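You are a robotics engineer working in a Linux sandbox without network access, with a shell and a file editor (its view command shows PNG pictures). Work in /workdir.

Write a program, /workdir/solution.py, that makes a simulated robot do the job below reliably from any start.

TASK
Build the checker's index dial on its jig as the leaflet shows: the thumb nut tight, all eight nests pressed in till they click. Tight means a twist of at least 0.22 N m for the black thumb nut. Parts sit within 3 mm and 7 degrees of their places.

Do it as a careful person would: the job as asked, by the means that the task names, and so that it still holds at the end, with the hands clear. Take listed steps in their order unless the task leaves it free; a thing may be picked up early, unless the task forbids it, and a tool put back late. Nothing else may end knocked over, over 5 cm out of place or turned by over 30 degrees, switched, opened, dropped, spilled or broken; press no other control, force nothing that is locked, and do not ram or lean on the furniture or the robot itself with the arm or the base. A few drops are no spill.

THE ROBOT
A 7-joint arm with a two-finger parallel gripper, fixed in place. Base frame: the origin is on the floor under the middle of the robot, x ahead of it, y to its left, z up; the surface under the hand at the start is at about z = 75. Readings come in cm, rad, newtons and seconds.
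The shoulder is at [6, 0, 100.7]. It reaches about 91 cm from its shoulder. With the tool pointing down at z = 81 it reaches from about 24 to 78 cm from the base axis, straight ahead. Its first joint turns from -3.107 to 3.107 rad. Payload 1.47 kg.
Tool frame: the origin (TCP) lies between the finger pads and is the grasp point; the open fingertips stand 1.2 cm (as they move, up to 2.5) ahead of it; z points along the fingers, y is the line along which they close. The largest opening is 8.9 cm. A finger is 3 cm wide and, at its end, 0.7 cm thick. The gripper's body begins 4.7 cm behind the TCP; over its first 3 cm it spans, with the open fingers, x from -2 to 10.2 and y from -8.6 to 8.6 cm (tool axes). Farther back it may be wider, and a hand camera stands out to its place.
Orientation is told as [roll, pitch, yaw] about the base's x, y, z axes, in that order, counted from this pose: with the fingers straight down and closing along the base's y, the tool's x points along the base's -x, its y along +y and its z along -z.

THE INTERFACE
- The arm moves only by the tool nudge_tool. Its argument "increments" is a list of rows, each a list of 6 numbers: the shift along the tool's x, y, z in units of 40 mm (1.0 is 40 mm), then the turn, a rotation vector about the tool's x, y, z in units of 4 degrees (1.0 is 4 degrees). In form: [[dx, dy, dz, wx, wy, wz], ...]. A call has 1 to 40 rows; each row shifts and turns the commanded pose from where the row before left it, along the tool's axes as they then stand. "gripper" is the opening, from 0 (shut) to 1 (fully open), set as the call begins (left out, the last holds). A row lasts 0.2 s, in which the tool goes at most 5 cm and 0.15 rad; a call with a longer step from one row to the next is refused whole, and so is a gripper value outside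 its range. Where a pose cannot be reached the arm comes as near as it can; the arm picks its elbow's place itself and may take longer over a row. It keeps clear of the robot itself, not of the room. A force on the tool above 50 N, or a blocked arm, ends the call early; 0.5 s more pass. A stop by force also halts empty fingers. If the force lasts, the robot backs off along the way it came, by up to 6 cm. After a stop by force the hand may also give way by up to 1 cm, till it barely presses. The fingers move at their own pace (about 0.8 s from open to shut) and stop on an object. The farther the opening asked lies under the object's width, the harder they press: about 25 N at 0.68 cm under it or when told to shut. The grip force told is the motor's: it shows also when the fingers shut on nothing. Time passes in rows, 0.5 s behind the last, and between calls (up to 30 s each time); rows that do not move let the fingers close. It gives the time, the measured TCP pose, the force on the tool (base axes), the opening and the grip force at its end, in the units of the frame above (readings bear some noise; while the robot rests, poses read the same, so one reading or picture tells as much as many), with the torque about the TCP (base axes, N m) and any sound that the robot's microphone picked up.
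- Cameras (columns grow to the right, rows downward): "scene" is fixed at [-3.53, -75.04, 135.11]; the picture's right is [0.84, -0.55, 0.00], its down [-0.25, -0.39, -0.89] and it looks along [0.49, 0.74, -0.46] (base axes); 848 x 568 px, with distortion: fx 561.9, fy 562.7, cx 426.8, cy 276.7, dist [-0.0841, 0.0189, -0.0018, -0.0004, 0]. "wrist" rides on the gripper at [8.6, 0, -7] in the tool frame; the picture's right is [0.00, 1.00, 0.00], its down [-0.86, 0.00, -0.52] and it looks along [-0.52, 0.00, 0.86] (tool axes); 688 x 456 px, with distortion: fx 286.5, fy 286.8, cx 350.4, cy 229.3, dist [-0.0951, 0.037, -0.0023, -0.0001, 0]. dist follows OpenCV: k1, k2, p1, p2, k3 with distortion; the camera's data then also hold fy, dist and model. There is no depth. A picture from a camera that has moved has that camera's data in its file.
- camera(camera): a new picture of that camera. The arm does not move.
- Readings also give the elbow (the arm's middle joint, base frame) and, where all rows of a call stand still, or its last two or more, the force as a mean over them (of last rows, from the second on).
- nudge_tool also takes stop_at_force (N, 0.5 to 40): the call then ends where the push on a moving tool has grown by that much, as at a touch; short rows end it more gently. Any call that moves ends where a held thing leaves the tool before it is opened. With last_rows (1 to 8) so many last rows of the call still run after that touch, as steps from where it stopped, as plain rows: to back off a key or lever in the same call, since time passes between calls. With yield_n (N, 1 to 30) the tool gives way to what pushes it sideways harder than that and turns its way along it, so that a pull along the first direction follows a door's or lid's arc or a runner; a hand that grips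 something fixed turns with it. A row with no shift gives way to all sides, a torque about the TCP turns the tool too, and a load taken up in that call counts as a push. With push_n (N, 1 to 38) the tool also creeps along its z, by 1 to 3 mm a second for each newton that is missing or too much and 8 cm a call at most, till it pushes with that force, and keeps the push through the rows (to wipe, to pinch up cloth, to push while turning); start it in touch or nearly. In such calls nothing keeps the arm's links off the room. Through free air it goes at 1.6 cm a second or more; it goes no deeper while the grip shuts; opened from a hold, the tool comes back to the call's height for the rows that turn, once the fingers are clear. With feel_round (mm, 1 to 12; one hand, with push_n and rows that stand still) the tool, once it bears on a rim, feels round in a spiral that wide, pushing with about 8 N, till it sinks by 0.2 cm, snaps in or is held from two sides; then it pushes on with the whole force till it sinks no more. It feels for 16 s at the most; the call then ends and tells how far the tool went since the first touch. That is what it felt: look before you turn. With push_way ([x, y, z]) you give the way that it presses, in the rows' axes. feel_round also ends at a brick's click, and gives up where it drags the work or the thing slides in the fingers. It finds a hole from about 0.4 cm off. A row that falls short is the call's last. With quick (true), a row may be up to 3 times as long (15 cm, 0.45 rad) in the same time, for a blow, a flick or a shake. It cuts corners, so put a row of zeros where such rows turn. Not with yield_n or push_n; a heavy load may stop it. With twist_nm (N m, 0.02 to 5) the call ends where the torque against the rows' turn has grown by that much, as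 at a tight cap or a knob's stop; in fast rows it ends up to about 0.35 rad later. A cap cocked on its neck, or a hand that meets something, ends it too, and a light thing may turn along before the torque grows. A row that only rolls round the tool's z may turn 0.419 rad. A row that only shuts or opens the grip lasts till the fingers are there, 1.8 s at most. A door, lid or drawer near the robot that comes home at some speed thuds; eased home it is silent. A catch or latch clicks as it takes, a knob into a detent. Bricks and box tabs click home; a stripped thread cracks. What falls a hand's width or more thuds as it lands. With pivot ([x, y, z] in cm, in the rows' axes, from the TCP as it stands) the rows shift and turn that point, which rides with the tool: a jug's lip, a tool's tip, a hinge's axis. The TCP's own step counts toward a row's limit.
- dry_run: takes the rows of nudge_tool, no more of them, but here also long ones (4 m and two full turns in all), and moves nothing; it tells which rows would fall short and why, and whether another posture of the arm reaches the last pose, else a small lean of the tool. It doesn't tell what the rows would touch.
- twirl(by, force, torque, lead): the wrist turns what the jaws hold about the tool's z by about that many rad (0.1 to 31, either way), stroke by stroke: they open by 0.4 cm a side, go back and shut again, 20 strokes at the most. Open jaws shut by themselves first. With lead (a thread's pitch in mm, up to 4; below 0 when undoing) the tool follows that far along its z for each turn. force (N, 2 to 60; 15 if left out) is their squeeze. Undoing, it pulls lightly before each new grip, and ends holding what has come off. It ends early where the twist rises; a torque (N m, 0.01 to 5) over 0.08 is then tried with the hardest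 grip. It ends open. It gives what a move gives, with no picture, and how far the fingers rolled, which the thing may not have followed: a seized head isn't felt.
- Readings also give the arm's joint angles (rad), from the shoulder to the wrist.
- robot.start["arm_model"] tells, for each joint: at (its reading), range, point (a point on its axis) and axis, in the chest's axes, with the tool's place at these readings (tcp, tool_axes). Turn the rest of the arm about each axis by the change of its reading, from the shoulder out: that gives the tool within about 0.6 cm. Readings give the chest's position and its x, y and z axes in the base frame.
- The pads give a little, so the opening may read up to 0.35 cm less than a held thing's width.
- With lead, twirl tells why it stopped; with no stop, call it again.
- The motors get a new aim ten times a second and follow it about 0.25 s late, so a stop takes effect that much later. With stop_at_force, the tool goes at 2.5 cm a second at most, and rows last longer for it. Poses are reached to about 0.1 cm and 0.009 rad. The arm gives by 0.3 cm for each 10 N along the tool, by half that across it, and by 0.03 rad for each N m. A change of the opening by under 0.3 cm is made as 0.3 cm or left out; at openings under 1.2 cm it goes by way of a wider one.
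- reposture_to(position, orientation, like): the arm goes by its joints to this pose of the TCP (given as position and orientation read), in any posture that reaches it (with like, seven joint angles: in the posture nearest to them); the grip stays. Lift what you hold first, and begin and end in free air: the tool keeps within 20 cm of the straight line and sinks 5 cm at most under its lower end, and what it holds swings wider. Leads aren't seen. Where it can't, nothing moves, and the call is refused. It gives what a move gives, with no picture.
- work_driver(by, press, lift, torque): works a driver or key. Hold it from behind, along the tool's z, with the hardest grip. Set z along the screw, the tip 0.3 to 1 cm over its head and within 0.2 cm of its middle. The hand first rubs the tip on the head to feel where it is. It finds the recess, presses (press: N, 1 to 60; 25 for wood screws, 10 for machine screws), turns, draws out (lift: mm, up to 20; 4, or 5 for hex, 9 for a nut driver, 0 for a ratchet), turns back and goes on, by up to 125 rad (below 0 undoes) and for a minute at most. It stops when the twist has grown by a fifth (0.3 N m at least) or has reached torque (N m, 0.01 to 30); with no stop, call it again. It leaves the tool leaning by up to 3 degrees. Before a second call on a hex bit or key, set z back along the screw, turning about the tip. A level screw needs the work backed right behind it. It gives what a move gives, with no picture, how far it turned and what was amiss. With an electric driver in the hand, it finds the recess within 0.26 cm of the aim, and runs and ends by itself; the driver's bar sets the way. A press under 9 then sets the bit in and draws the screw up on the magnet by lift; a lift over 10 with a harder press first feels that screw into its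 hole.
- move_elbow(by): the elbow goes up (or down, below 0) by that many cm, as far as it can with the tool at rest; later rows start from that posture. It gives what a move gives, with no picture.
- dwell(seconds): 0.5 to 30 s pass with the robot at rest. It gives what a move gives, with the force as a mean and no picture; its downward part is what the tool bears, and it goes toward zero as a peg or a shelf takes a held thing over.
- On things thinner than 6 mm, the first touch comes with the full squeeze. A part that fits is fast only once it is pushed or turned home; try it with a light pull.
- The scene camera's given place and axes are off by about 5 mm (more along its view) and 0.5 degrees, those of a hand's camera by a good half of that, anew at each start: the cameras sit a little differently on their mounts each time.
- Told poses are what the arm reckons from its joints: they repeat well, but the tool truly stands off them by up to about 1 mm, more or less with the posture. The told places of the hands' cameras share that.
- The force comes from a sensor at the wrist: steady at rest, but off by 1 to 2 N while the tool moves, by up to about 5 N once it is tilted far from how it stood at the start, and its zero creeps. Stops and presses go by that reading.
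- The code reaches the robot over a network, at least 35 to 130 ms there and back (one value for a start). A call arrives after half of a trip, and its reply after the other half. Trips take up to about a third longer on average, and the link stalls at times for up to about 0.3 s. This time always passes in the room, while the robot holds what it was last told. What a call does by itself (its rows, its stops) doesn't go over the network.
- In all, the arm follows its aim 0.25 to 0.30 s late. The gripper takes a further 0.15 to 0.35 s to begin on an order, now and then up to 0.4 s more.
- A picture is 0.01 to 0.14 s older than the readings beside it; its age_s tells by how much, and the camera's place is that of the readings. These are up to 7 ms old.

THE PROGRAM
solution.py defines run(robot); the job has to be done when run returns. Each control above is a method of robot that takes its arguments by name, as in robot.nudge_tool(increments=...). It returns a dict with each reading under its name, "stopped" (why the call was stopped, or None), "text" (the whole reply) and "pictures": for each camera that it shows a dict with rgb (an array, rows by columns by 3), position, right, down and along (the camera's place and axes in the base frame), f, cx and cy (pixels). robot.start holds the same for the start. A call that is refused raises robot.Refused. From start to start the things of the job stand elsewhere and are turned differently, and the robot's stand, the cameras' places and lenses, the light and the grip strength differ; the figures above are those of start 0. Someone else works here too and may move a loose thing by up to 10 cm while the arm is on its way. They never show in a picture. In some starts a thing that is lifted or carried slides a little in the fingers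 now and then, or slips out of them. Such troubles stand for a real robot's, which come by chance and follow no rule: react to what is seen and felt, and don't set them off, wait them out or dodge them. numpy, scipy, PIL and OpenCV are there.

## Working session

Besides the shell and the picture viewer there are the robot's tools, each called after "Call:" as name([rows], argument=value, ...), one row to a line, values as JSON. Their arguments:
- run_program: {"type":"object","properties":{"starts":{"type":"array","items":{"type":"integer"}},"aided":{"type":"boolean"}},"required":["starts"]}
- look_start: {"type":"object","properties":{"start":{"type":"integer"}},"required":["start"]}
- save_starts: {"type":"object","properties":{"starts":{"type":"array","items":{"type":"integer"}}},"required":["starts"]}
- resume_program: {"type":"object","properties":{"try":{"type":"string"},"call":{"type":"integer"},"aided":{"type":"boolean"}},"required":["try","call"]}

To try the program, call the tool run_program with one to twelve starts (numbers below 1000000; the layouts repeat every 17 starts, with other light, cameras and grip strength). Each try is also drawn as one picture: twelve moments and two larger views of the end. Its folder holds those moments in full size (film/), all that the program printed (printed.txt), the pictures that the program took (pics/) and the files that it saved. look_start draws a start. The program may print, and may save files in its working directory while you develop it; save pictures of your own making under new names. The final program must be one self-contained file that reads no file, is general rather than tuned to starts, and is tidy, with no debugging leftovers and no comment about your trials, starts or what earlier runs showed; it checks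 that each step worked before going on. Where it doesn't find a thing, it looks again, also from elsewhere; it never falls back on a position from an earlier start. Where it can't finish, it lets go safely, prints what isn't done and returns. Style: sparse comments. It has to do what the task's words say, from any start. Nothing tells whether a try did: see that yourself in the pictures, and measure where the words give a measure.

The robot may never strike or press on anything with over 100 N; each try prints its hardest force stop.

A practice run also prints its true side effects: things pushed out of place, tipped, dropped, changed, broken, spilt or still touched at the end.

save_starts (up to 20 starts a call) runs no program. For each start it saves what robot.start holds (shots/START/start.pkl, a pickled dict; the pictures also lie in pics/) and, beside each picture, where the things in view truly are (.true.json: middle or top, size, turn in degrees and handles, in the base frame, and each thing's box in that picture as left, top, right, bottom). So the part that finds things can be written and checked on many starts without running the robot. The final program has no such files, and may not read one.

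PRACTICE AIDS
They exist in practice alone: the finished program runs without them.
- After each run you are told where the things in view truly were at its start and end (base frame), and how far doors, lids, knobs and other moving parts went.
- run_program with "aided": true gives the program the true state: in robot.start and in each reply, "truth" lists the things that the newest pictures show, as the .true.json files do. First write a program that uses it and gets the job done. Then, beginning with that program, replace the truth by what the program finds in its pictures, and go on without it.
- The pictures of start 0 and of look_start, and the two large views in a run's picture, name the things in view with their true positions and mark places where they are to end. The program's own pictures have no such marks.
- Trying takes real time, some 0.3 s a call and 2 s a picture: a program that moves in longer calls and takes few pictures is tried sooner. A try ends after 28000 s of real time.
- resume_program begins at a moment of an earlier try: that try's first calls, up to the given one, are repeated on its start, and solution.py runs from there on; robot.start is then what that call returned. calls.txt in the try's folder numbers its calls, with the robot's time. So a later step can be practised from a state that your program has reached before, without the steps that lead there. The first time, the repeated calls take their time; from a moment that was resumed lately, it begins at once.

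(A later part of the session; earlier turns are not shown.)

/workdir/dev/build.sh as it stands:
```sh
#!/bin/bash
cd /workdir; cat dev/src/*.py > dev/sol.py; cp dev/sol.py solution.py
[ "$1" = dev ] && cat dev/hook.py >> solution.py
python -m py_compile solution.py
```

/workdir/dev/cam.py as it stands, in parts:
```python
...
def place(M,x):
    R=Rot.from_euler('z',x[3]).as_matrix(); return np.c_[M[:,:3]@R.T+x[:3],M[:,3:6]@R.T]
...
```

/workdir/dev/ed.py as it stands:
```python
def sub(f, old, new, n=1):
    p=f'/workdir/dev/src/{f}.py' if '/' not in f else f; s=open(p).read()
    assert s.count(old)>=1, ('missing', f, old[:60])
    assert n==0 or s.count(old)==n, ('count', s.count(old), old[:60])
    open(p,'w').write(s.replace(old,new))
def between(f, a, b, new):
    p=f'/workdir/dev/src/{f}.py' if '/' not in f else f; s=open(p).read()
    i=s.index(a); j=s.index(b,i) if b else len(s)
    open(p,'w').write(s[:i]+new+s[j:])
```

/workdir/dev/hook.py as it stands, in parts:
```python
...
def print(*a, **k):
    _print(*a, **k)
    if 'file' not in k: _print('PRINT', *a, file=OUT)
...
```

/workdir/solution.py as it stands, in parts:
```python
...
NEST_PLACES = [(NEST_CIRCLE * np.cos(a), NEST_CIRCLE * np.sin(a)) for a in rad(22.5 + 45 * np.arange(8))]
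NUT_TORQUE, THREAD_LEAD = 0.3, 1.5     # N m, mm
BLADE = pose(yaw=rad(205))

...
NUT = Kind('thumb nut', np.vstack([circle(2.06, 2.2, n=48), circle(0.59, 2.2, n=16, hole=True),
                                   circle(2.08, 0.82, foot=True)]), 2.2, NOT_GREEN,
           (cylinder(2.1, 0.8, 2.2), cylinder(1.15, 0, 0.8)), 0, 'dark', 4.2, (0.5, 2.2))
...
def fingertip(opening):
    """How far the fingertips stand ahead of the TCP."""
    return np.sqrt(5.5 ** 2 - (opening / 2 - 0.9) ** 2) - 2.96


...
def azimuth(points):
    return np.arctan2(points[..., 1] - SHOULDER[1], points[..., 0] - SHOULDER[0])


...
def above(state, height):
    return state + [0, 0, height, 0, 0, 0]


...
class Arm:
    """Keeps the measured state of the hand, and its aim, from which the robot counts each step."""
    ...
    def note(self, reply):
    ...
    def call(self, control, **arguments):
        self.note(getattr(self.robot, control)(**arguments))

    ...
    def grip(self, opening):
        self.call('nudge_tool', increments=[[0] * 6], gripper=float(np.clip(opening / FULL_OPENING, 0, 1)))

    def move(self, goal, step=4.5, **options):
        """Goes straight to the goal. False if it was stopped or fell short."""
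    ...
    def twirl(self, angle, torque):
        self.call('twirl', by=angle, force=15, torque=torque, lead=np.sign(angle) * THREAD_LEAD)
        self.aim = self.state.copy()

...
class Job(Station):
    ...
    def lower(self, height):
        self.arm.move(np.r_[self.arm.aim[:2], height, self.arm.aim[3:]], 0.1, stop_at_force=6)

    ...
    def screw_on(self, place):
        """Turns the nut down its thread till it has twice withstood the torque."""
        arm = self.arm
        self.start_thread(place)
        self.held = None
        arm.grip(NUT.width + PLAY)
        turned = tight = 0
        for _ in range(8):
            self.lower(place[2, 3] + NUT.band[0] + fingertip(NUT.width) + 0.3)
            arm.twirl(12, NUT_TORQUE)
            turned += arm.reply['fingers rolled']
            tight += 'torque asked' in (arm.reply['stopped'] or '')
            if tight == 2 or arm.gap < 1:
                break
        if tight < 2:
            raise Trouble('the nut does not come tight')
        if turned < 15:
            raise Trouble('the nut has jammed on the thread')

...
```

```bash
cd /workdir && printf '\n\n' >> dev/src/c_vision.py && dev/build.sh && cp solution.py dev/final_v3.py && python -m pyflakes solution.py 2>&1 | head; awk 'length>120' solution.py | wc -l; grep -n -B3 '^# ------' solution.py | grep -v '^[0-9]*-$' | head -40
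```

```text
python3.13: No module named pyflakes
0
31-    """The job cannot be finished."""
34:# ---------------------------------------------------------------- geometry
--
167-    return lines(corners[::-1] if hole else corners, z, spacing)
170:# ---------------------------------------------------------------- the things of the job
--
320-    return np.vstack([s.skin(spacing if min(s.half) < 0.7 else 2 * spacing) for s in hand_solids(opening) + others])
323:# ---------------------------------------------------------------- vision
--
640-    return merit * (coloured(views, kind, face[None], []).mean() > 0.4), T
643:# ---------------------------------------------------------------- the arm
--
779-        return marks.ravel()
782:# ---------------------------------------------------------------- planning
--
1002-    return None
1005:# ---------------------------------------------------------------- the station
--
1257-        return merit, Thing(kind, T, stray=True)
1260:# ---------------------------------------------------------------- the job
```

```bash
cd /workdir && cp dev/final_v3.py solution.py && cat >> solution.py <<'E'


def run(robot):
    arm = Arm.__new__(Arm); arm.robot = robot; arm.sounds = ''; arm.note(robot.start); arm.aim = arm.state.copy()
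    xy = (46.5, 38.0) if arm.state[1] > 5 else (44.8, -1.0)
    goal = np.r_[xy, 83.6 + 0.8 + fingertip(4.2), 0, 0, 0]
    goal[3] = azimuth(goal) + np.clip(arm.state[3] - azimuth(arm.state), 1.0, 5.0)
    arm.grip(5.6)
    arm.move(above(goal, 12)); arm.move(above(goal, 3), 2); arm.move(goal, 0.3, stop_at_force=5)
    zero = arm.reply['wrist_torque'][2]
    arm.grip(0)
    y0 = arm.state[3]; print('gap', arm.gap, 'zero', zero, arm.reply['wrist_torque'])
    for k in range(14):
        arm.call('nudge_tool', increments=[[0, 0, 0, 0, 0, 0.25], [0] * 6, [0] * 6])
        print(f"{np.degrees(y0 - arm.state[3]):.1f}deg:{arm.reply['wrist_torque'][2] - zero:.2f}", end=' ')
        if abs(arm.reply['wrist_torque'][2] - zero) > 0.45: break
    arm.grip(5.6)
E
```

```text
(no output)
```

Call:
resume_program(try="045_start213", call=570)

```text
start 213: the program ran to its end; ended at 1107 s after 20 calls; force stops 0; side effects: none; picture: runs/052_start213/film.png
truly, at the start (base frame, cm): bronze thrust ring middle [52.9, -3.5, 75.5], turned -93.0 degrees; dial hub middle [29.3, 34.9, 76.2], turned -23.0 degrees; index dial middle [37.8, 17.0, 76.1], turned -79.0 degrees; steel clamp ring middle [45.2, 33.5, 75.5], turned 3.0 degrees; steel dowel middle [52.4, -21.0, 77.4], turned -85.0 degrees; steel dowel middle [52.7, -25.4, 77.4], turned -85.0 degrees; yellow reject gate middle [51.7, -40.3, 76.0], turned 29.0 degrees; red nest middle [33.4, -24.8, 76.3], turned -86.0 degrees; red nest middle [33.8, -30.0, 76.3], turned -86.0 degrees; red nest middle [34.2, -35.2, 76.3], turned -86.0 degrees; red nest middle [34.6, -40.4, 76.3], turned -86.0 degrees; red nest middle [38.8, -24.4, 76.3], turned -86.0 degrees; red nest middle [39.2, -29.6, 76.3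], turned -86.0 degrees; red nest middle [39.6, -34.8, 76.3], turned -86.0 degrees; red nest middle [40.0, -40.0, 76.3], turned -86.0 degrees; black thumb nut middle [52.8, 15.0, 76.1], turned 75.0 degrees
truly, at the end (base frame, cm): index dial middle [44.8, -1.0, 81.5], turned -92.0 degrees; steel clamp ring middle [44.8, -1.0, 83.1], turned 1.0 degrees; steel dowel middle [44.8, 0.9, 79.9], turned -91.0 degrees; yellow reject gate middle [43.7, -9.2, 83.8], turned -90.0 degrees; red nest middle [50.7, -3.6, 81.4], turned -40.0 degrees; red nest middle [47.5, 4.9, 81.4], turned -38.0 degrees; red nest middle [39.0, 1.7, 81.4], turned -72.0 degrees; red nest middle [42.2, -6.8, 81.4], turned -88.0 degrees; red nest middle [47.1, -6.9, 81.4], turned -68.0 degrees; red nest middle [50.8, 1.3, 81.4], turned -87.0 degrees; red nest middle [42.6, 5.0, 81.4], turned -117.0 degrees; red nest middle [38.8, -3.2, 81.4], turned 3.0 degrees; black thumb nut middle [44.8, -1.0, 84.7], turned -46.0 degrees; leaflet middle [67.3, 3.3, 88.3], turned -89.0 degrees; dowel holder middle [52.5, -23.2, 75.9], turned -85.0 degrees; nest tray middle [36.7, -32.4, 75.7], turned -86.0 degrees
gap 4.22 zero 0.04 [-0.11, 0.5, 0.13]
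0.6deg:0.15 1.8deg:0.25 2.5deg:0.22 3.6deg:0.21 4.4deg:0.16 5.6deg:0.15 6.4deg:0.26 7.9deg:0.24 8.7deg:0.10 9.7deg:0.18 10.7deg:0.07 12.0deg:0.03 12.9deg:0.12 14.0deg:0.24
```

Call:
resume_program(try="045_start232", call=999)

```text
start 232: the program ran to its end; ended at 1844 s after 19 calls; force stops 0; side effects: none; picture: runs/053_start232/film.png
truly, at the start (base frame, cm): bronze thrust ring middle [43.2, 47.6, 75.5], turned -147.0 degrees; dial hub middle [38.2, 56.1, 76.2], turned 145.0 degrees; index dial middle [23.3, 48.3, 76.1], turned 55.0 degrees; steel clamp ring middle [23.2, 69.4, 75.5], turned -62.0 degrees; steel dowel middle [68.6, 26.0, 77.4], turned -34.0 degrees; steel dowel middle [72.3, 23.6, 77.4], turned -34.0 degrees; yellow reject gate middle [70.1, 41.0, 76.0], turned -172.0 degrees; red nest middle [54.8, 18.0, 76.3], turned -61.0 degrees; red nest middle [57.3, 13.5, 76.3], turned -61.0 degrees; red nest middle [59.9, 9.0, 76.3], turned -61.0 degrees; red nest middle [62.5, 4.4, 76.3], turned -61.0 degrees; red nest middle [59.5, 20.7, 76.3], turned -61.0 degrees; red nest middle [62.0, 16.1, 76.3], turned -61.0 degrees; red nest middle [64.6, 11.6, 76.3], turned -61.0 degrees; red nest middle [67.2, 7.1, 76.3], turned -61.0 degrees; black thumb nut middle [8.8, 57.7, 76.1], turned -82.0 degrees
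truly, at the end (base frame, cm): index dial middle [46.5, 38.0, 81.5], turned 132.0 degrees; steel clamp ring middle [46.5, 38.1, 83.1], turned -63.0 degrees; steel dowel middle [45.2, 39.4, 79.9], turned -86.0 degrees; yellow reject gate middle [51.6, 31.5, 83.7], turned -45.0 degrees; red nest middle [52.3, 35.3, 81.4], turned -36.0 degrees; red nest middle [49.3, 43.8, 81.4], turned -57.0 degrees; red nest middle [40.7, 40.8, 81.4], turned -79.0 degrees; red nest middle [43.8, 32.3, 81.4], turned -126.0 degrees; red nest middle [52.6, 40.2, 81.4], turned -3.0 degrees; red nest middle [44.4, 44.1, 81.4], turned -3.0 degrees; red nest middle [40.5, 35.9, 81.4], turned -90.0 degrees; red nest middle [48.7, 32.0, 81.4], turned -49.0 degrees; black thumb nut middle [46.5, 38.0, 84.7], turned -118.0 degrees; leaflet middle [52.6, 63.9, 88.3], turned -46.0 degrees; dowel holder middle [70.4, 24.8, 75.9], turned -34.0 degrees; nest tray middle [61.0, 12.6, 75.7], turned -61.0 degrees
gap 4.03 zero -0.01 [-0.19, 0.06, -0.12]
0.5deg:0.28 1.2deg:0.44 2.3deg:0.36 3.3deg:0.38 4.4deg:0.30 5.4deg:0.39 6.4deg:0.37 7.3deg:0.35 8.2deg:0.34 9.2deg:0.44 10.1deg:0.41 11.0deg:0.38 12.0deg:0.55
```

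```bash
cd /workdir && cp solution.py dev/measure_nut.py && cp dev/final_v3.py solution.py
```

```text
(no output)
```

```bash
cd /workdir && cp dev/final_v3.py solution.py && cat >> solution.py <<'E'


def run(robot):
    arm = Arm.__new__(Arm); arm.robot = robot; arm.sounds = ''; arm.note(robot.start); arm.aim = arm.state.copy()
    xy = (46.5, 38.0) if arm.state[1] > 5 else (44.8, -1.0)
    goal = np.r_[xy, 83.6 + 0.8 + fingertip(4.2), 0, 0, 0]
    goal[3] = azimuth(goal) + np.clip(arm.state[3] - azimuth(arm.state), 1.0, 5.0)
    arm.grip(5.6)
    if arm.state[2] > 95:
        arm.move(above(goal, 12)); arm.move(above(goal, 3), 2)
    def show(tag):
        t = robot.camera(camera='wrist')['truth']
        t = t['things'] if isinstance(t, dict) else t
        print(tag, [(x['name'][:11], x['yaw']) for x in t if 'nut' in x['name'] or x['name'] == 'index dial'], arm.sounds)
        return t
    arm.move(np.r_[goal[:3], arm.aim[3:]], 0.3, stop_at_force=5)
    print([x for x in show('before') if 'nut' in x['name']])
    for torque in (0.22, 0.3, 0.35, 0.4, 0.45, 0.5, 0.6, 0.7):
        arm.move(np.r_[goal[:3], arm.aim[3:]], 0.3, stop_at_force=5)
        arm.twirl(1.5, torque)
        show(f"{torque} rolled {arm.reply['fingers rolled']} {(arm.reply['stopped'] or '')[:70]}")
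E
```

```text
(no output)
```

Call:
resume_program(try="045_start213", call=570, aided=true)

```text
start 213: the program ran to its end; ended at 1198 s after 29 calls; force stops 0; side effects: none; picture: runs/054_start213/film.png
truly, at the start (base frame, cm): bronze thrust ring middle [52.9, -3.5, 75.5], turned -93.0 degrees; dial hub middle [29.3, 34.9, 76.2], turned -23.0 degrees; index dial middle [37.8, 17.0, 76.1], turned -79.0 degrees; steel clamp ring middle [45.2, 33.5, 75.5], turned 3.0 degrees; steel dowel middle [52.4, -21.0, 77.4], turned -85.0 degrees; steel dowel middle [52.7, -25.4, 77.4], turned -85.0 degrees; yellow reject gate middle [51.7, -40.3, 76.0], turned 29.0 degrees; red nest middle [33.4, -24.8, 76.3], turned -86.0 degrees; red nest middle [33.8, -30.0, 76.3], turned -86.0 degrees; red nest middle [34.2, -35.2, 76.3], turned -86.0 degrees; red nest middle [34.6, -40.4, 76.3], turned -86.0 degrees; red nest middle [38.8, -24.4, 76.3], turned -86.0 degrees; red nest middle [39.2, -29.6, 76.3], turned -86.0 degrees; red nest middle [39.6, -34.8, 76.3], turned -86.0 degrees; red nest middle [40.0, -40.0, 76.3], turned -86.0 degrees; black thumb nut middle [52.8, 15.0, 76.1], turned 75.0 degrees
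truly, at the end (base frame, cm): index dial middle [44.8, -0.9, 81.5], turned -91.0 degrees; steel clamp ring middle [44.8, -1.0, 83.1], turned 1.0 degrees; steel dowel middle [44.8, 0.9, 79.9], turned -90.0 degrees; yellow reject gate middle [43.7, -9.2, 83.8], turned -90.0 degrees; red nest middle [50.7, -3.5, 81.4], turned -39.0 degrees; red nest middle [47.4, 4.9, 81.4], turned -38.0 degrees; red nest middle [39.0, 1.6, 81.4], turned -71.0 degrees; red nest middle [42.2, -6.8, 81.4], turned -87.0 degrees; red nest middle [47.1, -6.9, 81.4], turned -68.0 degrees; red nest middle [50.8, 1.4, 81.4], turned -86.0 degrees; red nest middle [42.5, 5.0, 81.4], turned -116.0 degrees; red nest middle [38.9, -3.3, 81.4], turned 3.0 degrees; black thumb nut middle [44.8, -1.0, 84.7], turned -64.0 degrees; leaflet middle [67.3, 3.3, 88.3], turned -89.0 degrees; dowel holder middle [52.5, -23.2, 75.9], turned -85.0 degrees; nest tray middle [36.7, -32.4, 75.7], turned -86.0 degrees
before [('index dial', -91.0), ('black thumb', -44.0)] 
[{'name': 'black thumb nut', 'centre': [44.8, -1.0, 84.7], 'size': [4.2, 4.2, 2.2], 'yaw': -44.0, 'tilt': 0, 'foot_top_z': [83.6, 85.8]}]
0.22 rolled 0.0 the twist at the wrist rose to the torque asked for [('index dial', -91.0), ('black thumb', -37.0)] 
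0.3 rolled 0.017 the twist at the wrist rose to the torque asked for [('index dial', -91.0), ('black thumb', -41.0)] 
0.35 rolled 0.0 the twist at the wrist rose to the torque asked for [('index dial', -91.0), ('black thumb', -43.0)] 
0.4 rolled 0.0 the twist at the wrist rose to the torque asked for [('index dial', -91.0), ('black thumb', -47.0)] 
0.45 rolled 0.0 the twist at the wrist rose to the torque asked for [('index dial', -91.0), ('black thumb', -49.0)] 
0.5 rolled 0.0 the twist at the wrist rose to the torque asked for [('index dial', -91.0), ('black thumb', -53.0)] 
0.6 rolled 0.0 the twist at the wrist rose to the torque asked for [('index dial', -91.0), ('black thumb', -59.0)] 
0.7 rolled 0.0 the twist at the wrist rose to the torque asked for [('index dial', -91.0), ('black thumb', -64.0)]
```

```bash
cd /workdir && cp solution.py dev/measure_nut.py && cp dev/final_v3.py solution.py
```

```text
(no output)
```

```bash
cd /workdir; cp dev/measure_nut.py solution.py && python - <<'E'
s=open('/workdir/solution.py').read()
s=s.replace("for torque in (0.22, 0.3, 0.35, 0.4, 0.45, 0.5, 0.6, 0.7):","for k, torque in enumerate((0.45, 0.45, 0.45, 0.45, 0.45, 0.45, 0.45, 0.45)):")
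s=s.replace("""        arm.move(np.r_[goal[:3], arm.aim[3:]], 0.3, stop_at_force=5)
        arm.twirl""","""        arm.move(np.r_[goal[:3], goal[3] + 0.047 * k, 0, 0], 0.3, stop_at_force=5)
        arm.twirl""")
open('/workdir/solution.py','w').write(s)
E
```

```text
(no output)
```

Call:
resume_program(try="045_start213", call=570, aided=true)

```text
start 213: the program ran to its end; ended at 1206 s after 29 calls; force stops 0; side effects: none; picture: runs/055_start213/film.png
truly, at the start (base frame, cm): bronze thrust ring middle [52.9, -3.5, 75.5], turned -93.0 degrees; dial hub middle [29.3, 34.9, 76.2], turned -23.0 degrees; index dial middle [37.8, 17.0, 76.1], turned -79.0 degrees; steel clamp ring middle [45.2, 33.5, 75.5], turned 3.0 degrees; steel dowel middle [52.4, -21.0, 77.4], turned -85.0 degrees; steel dowel middle [52.7, -25.4, 77.4], turned -85.0 degrees; yellow reject gate middle [51.7, -40.3, 76.0], turned 29.0 degrees; red nest middle [33.4, -24.8, 76.3], turned -86.0 degrees; red nest middle [33.8, -30.0, 76.3], turned -86.0 degrees; red nest middle [34.2, -35.2, 76.3], turned -86.0 degrees; red nest middle [34.6, -40.4, 76.3], turned -86.0 degrees; red nest middle [38.8, -24.4, 76.3], turned -86.0 degrees; red nest middle [39.2, -29.6, 76.3], turned -86.0 degrees; red nest middle [39.6, -34.8, 76.3], turned -86.0 degrees; red nest middle [40.0, -40.0, 76.3], turned -86.0 degrees; black thumb nut middle [52.8, 15.0, 76.1], turned 75.0 degrees
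truly, at the end (base frame, cm): index dial middle [44.8, -0.9, 81.5], turned -92.0 degrees; steel clamp ring middle [44.8, -1.0, 83.1], turned 1.0 degrees; yellow reject gate middle [43.7, -9.2, 83.8], turned -90.0 degrees; red nest middle [50.7, -3.6, 81.4], turned -40.0 degrees; red nest middle [47.4, 4.9, 81.4], turned -38.0 degrees; red nest middle [39.0, 1.7, 81.4], turned -72.0 degrees; red nest middle [42.2, -6.8, 81.4], turned -87.0 degrees; red nest middle [47.1, -6.9, 81.4], turned -68.0 degrees; red nest middle [50.8, 1.3, 81.4], turned -86.0 degrees; red nest middle [42.6, 5.0, 81.4], turned -116.0 degrees; red nest middle [38.8, -3.2, 81.4], turned 3.0 degrees; black thumb nut middle [44.8, -1.0, 84.7], turned -65.0 degrees; leaflet middle [67.3, 3.3, 88.3], turned -89.0 degrees; dowel holder middle [52.5, -23.2, 75.9], turned -85.0 degrees; nest tray middle [36.7, -32.4, 75.7], turned -86.0 degrees; optical thread checker cord middle [75.9, -16.8, 76.0]
before [('index dial', -91.0), ('black thumb', -44.0)] 
[{'name': 'black thumb nut', 'centre': [44.8, -1.0, 84.7], 'size': [4.2, 4.2, 2.2], 'yaw': -44.0, 'tilt': 0, 'foot_top_z': [83.6, 85.8]}]
0.45 rolled 0.0 the twist at the wrist rose to the torque asked for [('index dial', -91.0), ('black thumb', -47.0)] 
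0.45 rolled 0.349 the twist at the wrist rose to the torque asked for [('index dial', -92.0), ('black thumb', -56.0)] 
0.45 rolled 0.0 the twist at the wrist rose to the torque asked for [('index dial', -91.0), ('black thumb', -57.0)] 
0.45 rolled 0.017 the twist at the wrist rose to the torque asked for [('index dial', -91.0), ('black thumb', -61.0)] 
0.45 rolled 0.017 the twist at the wrist rose to the torque asked for [('index dial', -91.0), ('black thumb', -64.0)] 
0.45 rolled 0.297 the twist at the wrist rose to the torque asked for [('index dial', -91.0), ('black thumb', -64.0)] 
0.45 rolled 0.349 the twist at the wrist rose to the torque asked for [('index dial', -92.0), ('black thumb', -65.0)] 
0.45 rolled 0.506 the twist at the wrist rose to the torque asked for [('index dial', -92.0), ('black thumb', -65.0)]
```

Call:
resume_program(try="045_start14153", call=253, aided=true)

```text
start 14153: the program ran to its end; ended at 719 s after 27 calls; force stops 1, the hardest at 50 N; side effects: none; picture: runs/056_start14153/film.png
truly, at the start (base frame, cm): bronze thrust ring middle [52.9, -3.5, 75.5], turned -93.0 degrees; dial hub middle [29.3, 34.9, 76.2], turned -23.0 degrees; index dial middle [37.8, 17.1, 76.1], turned -79.0 degrees; steel clamp ring middle [45.2, 33.5, 75.5], turned 3.0 degrees; steel dowel middle [52.4, -21.0, 77.4], turned -85.0 degrees; steel dowel middle [52.8, -25.4, 77.4], turned -85.0 degrees; yellow reject gate middle [51.8, -40.3, 76.0], turned 29.0 degrees; red nest middle [33.4, -24.8, 76.3], turned -86.0 degrees; red nest middle [33.8, -30.0, 76.3], turned -86.0 degrees; red nest middle [34.2, -35.2, 76.3], turned -86.0 degrees; red nest middle [34.6, -40.3, 76.3], turned -86.0 degrees; red nest middle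 [38.8, -24.4, 76.3], turned -86.0 degrees; red nest middle [39.2, -29.6, 76.3], turned -86.0 degrees; red nest middle [39.6, -34.8, 76.3], turned -86.0 degrees; red nest middle [40.0, -39.9, 76.3], turned -86.0 degrees; black thumb nut middle [52.8, 15.0, 76.1], turned 76.0 degrees
truly, at the end (base frame, cm): bronze thrust ring middle [44.8, -1.0, 77.5], turned -60.0 degrees; index dial middle [44.9, -1.0, 81.5], turned -90.0 degrees; steel clamp ring middle [44.8, -1.0, 83.1], turned 2.0 degrees; yellow reject gate middle [51.8, -40.3, 76.0], turned 29.0 degrees; red nest middle [33.4, -24.8, 76.3], turned -86.0 degrees; red nest middle [33.8, -30.0, 76.3], turned -86.0 degrees; red nest middle [34.2, -35.2, 76.3], turned -86.0 degrees; red nest middle [34.6, -40.3, 76.3], turned -86.0 degrees; red nest middle [38.8, -24.4, 76.3], turned -86.0 degrees; red nest middle [39.2, -29.6, 76.3], turned -86.0 degrees; red nest middle [39.6, -34.8, 76.3], turned -86.0 degrees; red nest middle [40.0, -39.9, 76.3], turned -86.0 degrees; black thumb nut middle [44.8, -1.0, 84.7], turned -63.0 degrees; leaflet middle [67.3, 3.4, 88.3], turned -89.0 degrees; dowel holder middle [52.6, -23.2, 75.9], turned -85.0 degrees; nest tray middle [36.7, -32.4, 75.7], turned -86.0 degrees
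before [('index dial', -90.0), ('black thumb', -38.0)] 
[{'name': 'black thumb nut', 'centre': [44.8, -1.0, 84.7], 'size': [4.2, 4.2, 2.2], 'yaw': -38.0, 'tilt': 0, 'foot_top_z': [83.6, 85.8]}]
0.45 rolled 0.017 the twist at the wrist rose to the torque asked for [('index dial', -90.0), ('black thumb', -49.0)] 
0.45 rolled 0.0 the twist at the wrist rose to the torque asked for [('index dial', -90.0), ('black thumb', -51.0)] 
0.45 rolled 0.332 the twist at the wrist rose to the torque asked for [('index dial', -90.0), ('black thumb', -57.0)] 
0.45 rolled 0.0 the twist at the wrist rose to the torque asked for [('index dial', -90.0), ('black thumb', -57.0)] 
0.45 rolled 0.0 the twist at the wrist rose to the torque asked for [('index dial', -90.0), ('black thumb', -61.0)] 
0.45 rolled 0.0 the twist at the wrist rose to the torque asked for [('index dial', -90.0), ('black thumb', -62.0)] 
0.45 rolled 0.0 the twist at the wrist rose to the torque asked for [('index dial', -90.0), ('black thumb', -62.0)] 
0.45 rolled 1.501  [('index dial', -90.0), ('black thumb', -63.0)]
```

```bash
cd /workdir && cp solution.py dev/measure_nut.py && cp dev/final_v3.py solution.py
```

```text
(no output)
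```

```bash
cd /workdir/dev && python - <<'E'
from ed import *
sub('b_things','''NUT_TORQUE, THREAD_LEAD = 0.3, 1.5     # N m, mm
''','''FIRM_TORQUE, LEAST_TORQUE = 0.45, 0.3   # N m
THREAD_LEAD = 1.5                       # mm
''')
sub('g_job','''        """Turns the nut down its thread till it has twice withstood the torque."""''','''        """Turns the nut down till it has twice withstood the firm torque, or the least one if the fingers slip."""''')
sub('g_job','''        for _ in range(8):
            self.lower(place[2, 3] + NUT.band[0] + fingertip(NUT.width) + 0.3)
            arm.twirl(12, NUT_TORQUE)''','''        for torque in [FIRM_TORQUE] * 6 + [LEAST_TORQUE] * 2:
            self.lower(place[2, 3] + NUT.band[0] + fingertip(NUT.width) + 0.3)
            arm.twirl(12, torque)''')
E
cd .. && dev/build.sh && cp solution.py dev/final_v3.py && grep -n "NUT_TORQUE" solution.py; awk 'length>120' solution.py | wc -l; diff dev/final_v2.py solution.py | grep -c '^>' ; sed -n '/def screw_on/,/def release/p' solution.py
```

```text
0
37
    def screw_on(self, place):
        """Turns the nut down till it has twice withstood the firm torque, or the least one if the fingers slip."""
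        arm = self.arm
        self.start_thread(place)
        self.held = None
        arm.grip(NUT.width + PLAY)
        turned = tight = 0
        for torque in [FIRM_TORQUE] * 6 + [LEAST_TORQUE] * 2:
            self.lower(place[2, 3] + NUT.band[0] + fingertip(NUT.width) + 0.3)
            arm.twirl(12, torque)
            turned += arm.reply['fingers rolled']
            tight += 'torque asked' in (arm.reply['stopped'] or '')
            if tight == 2 or arm.gap < 1:
                break
        if tight < 2:
            raise Trouble('the nut does not come tight')
        if turned < 15:
            raise Trouble('the nut has jammed on the thread')

    def unscrew(self):
        for _ in range(5):
            self.arm.twirl(-12, 1.0)
            if self.holding() and self.arm.gap < NUT.width + 0.3:
                return
        self.held = None
        raise Trouble('the nut does not come off')

    def release(self):
```

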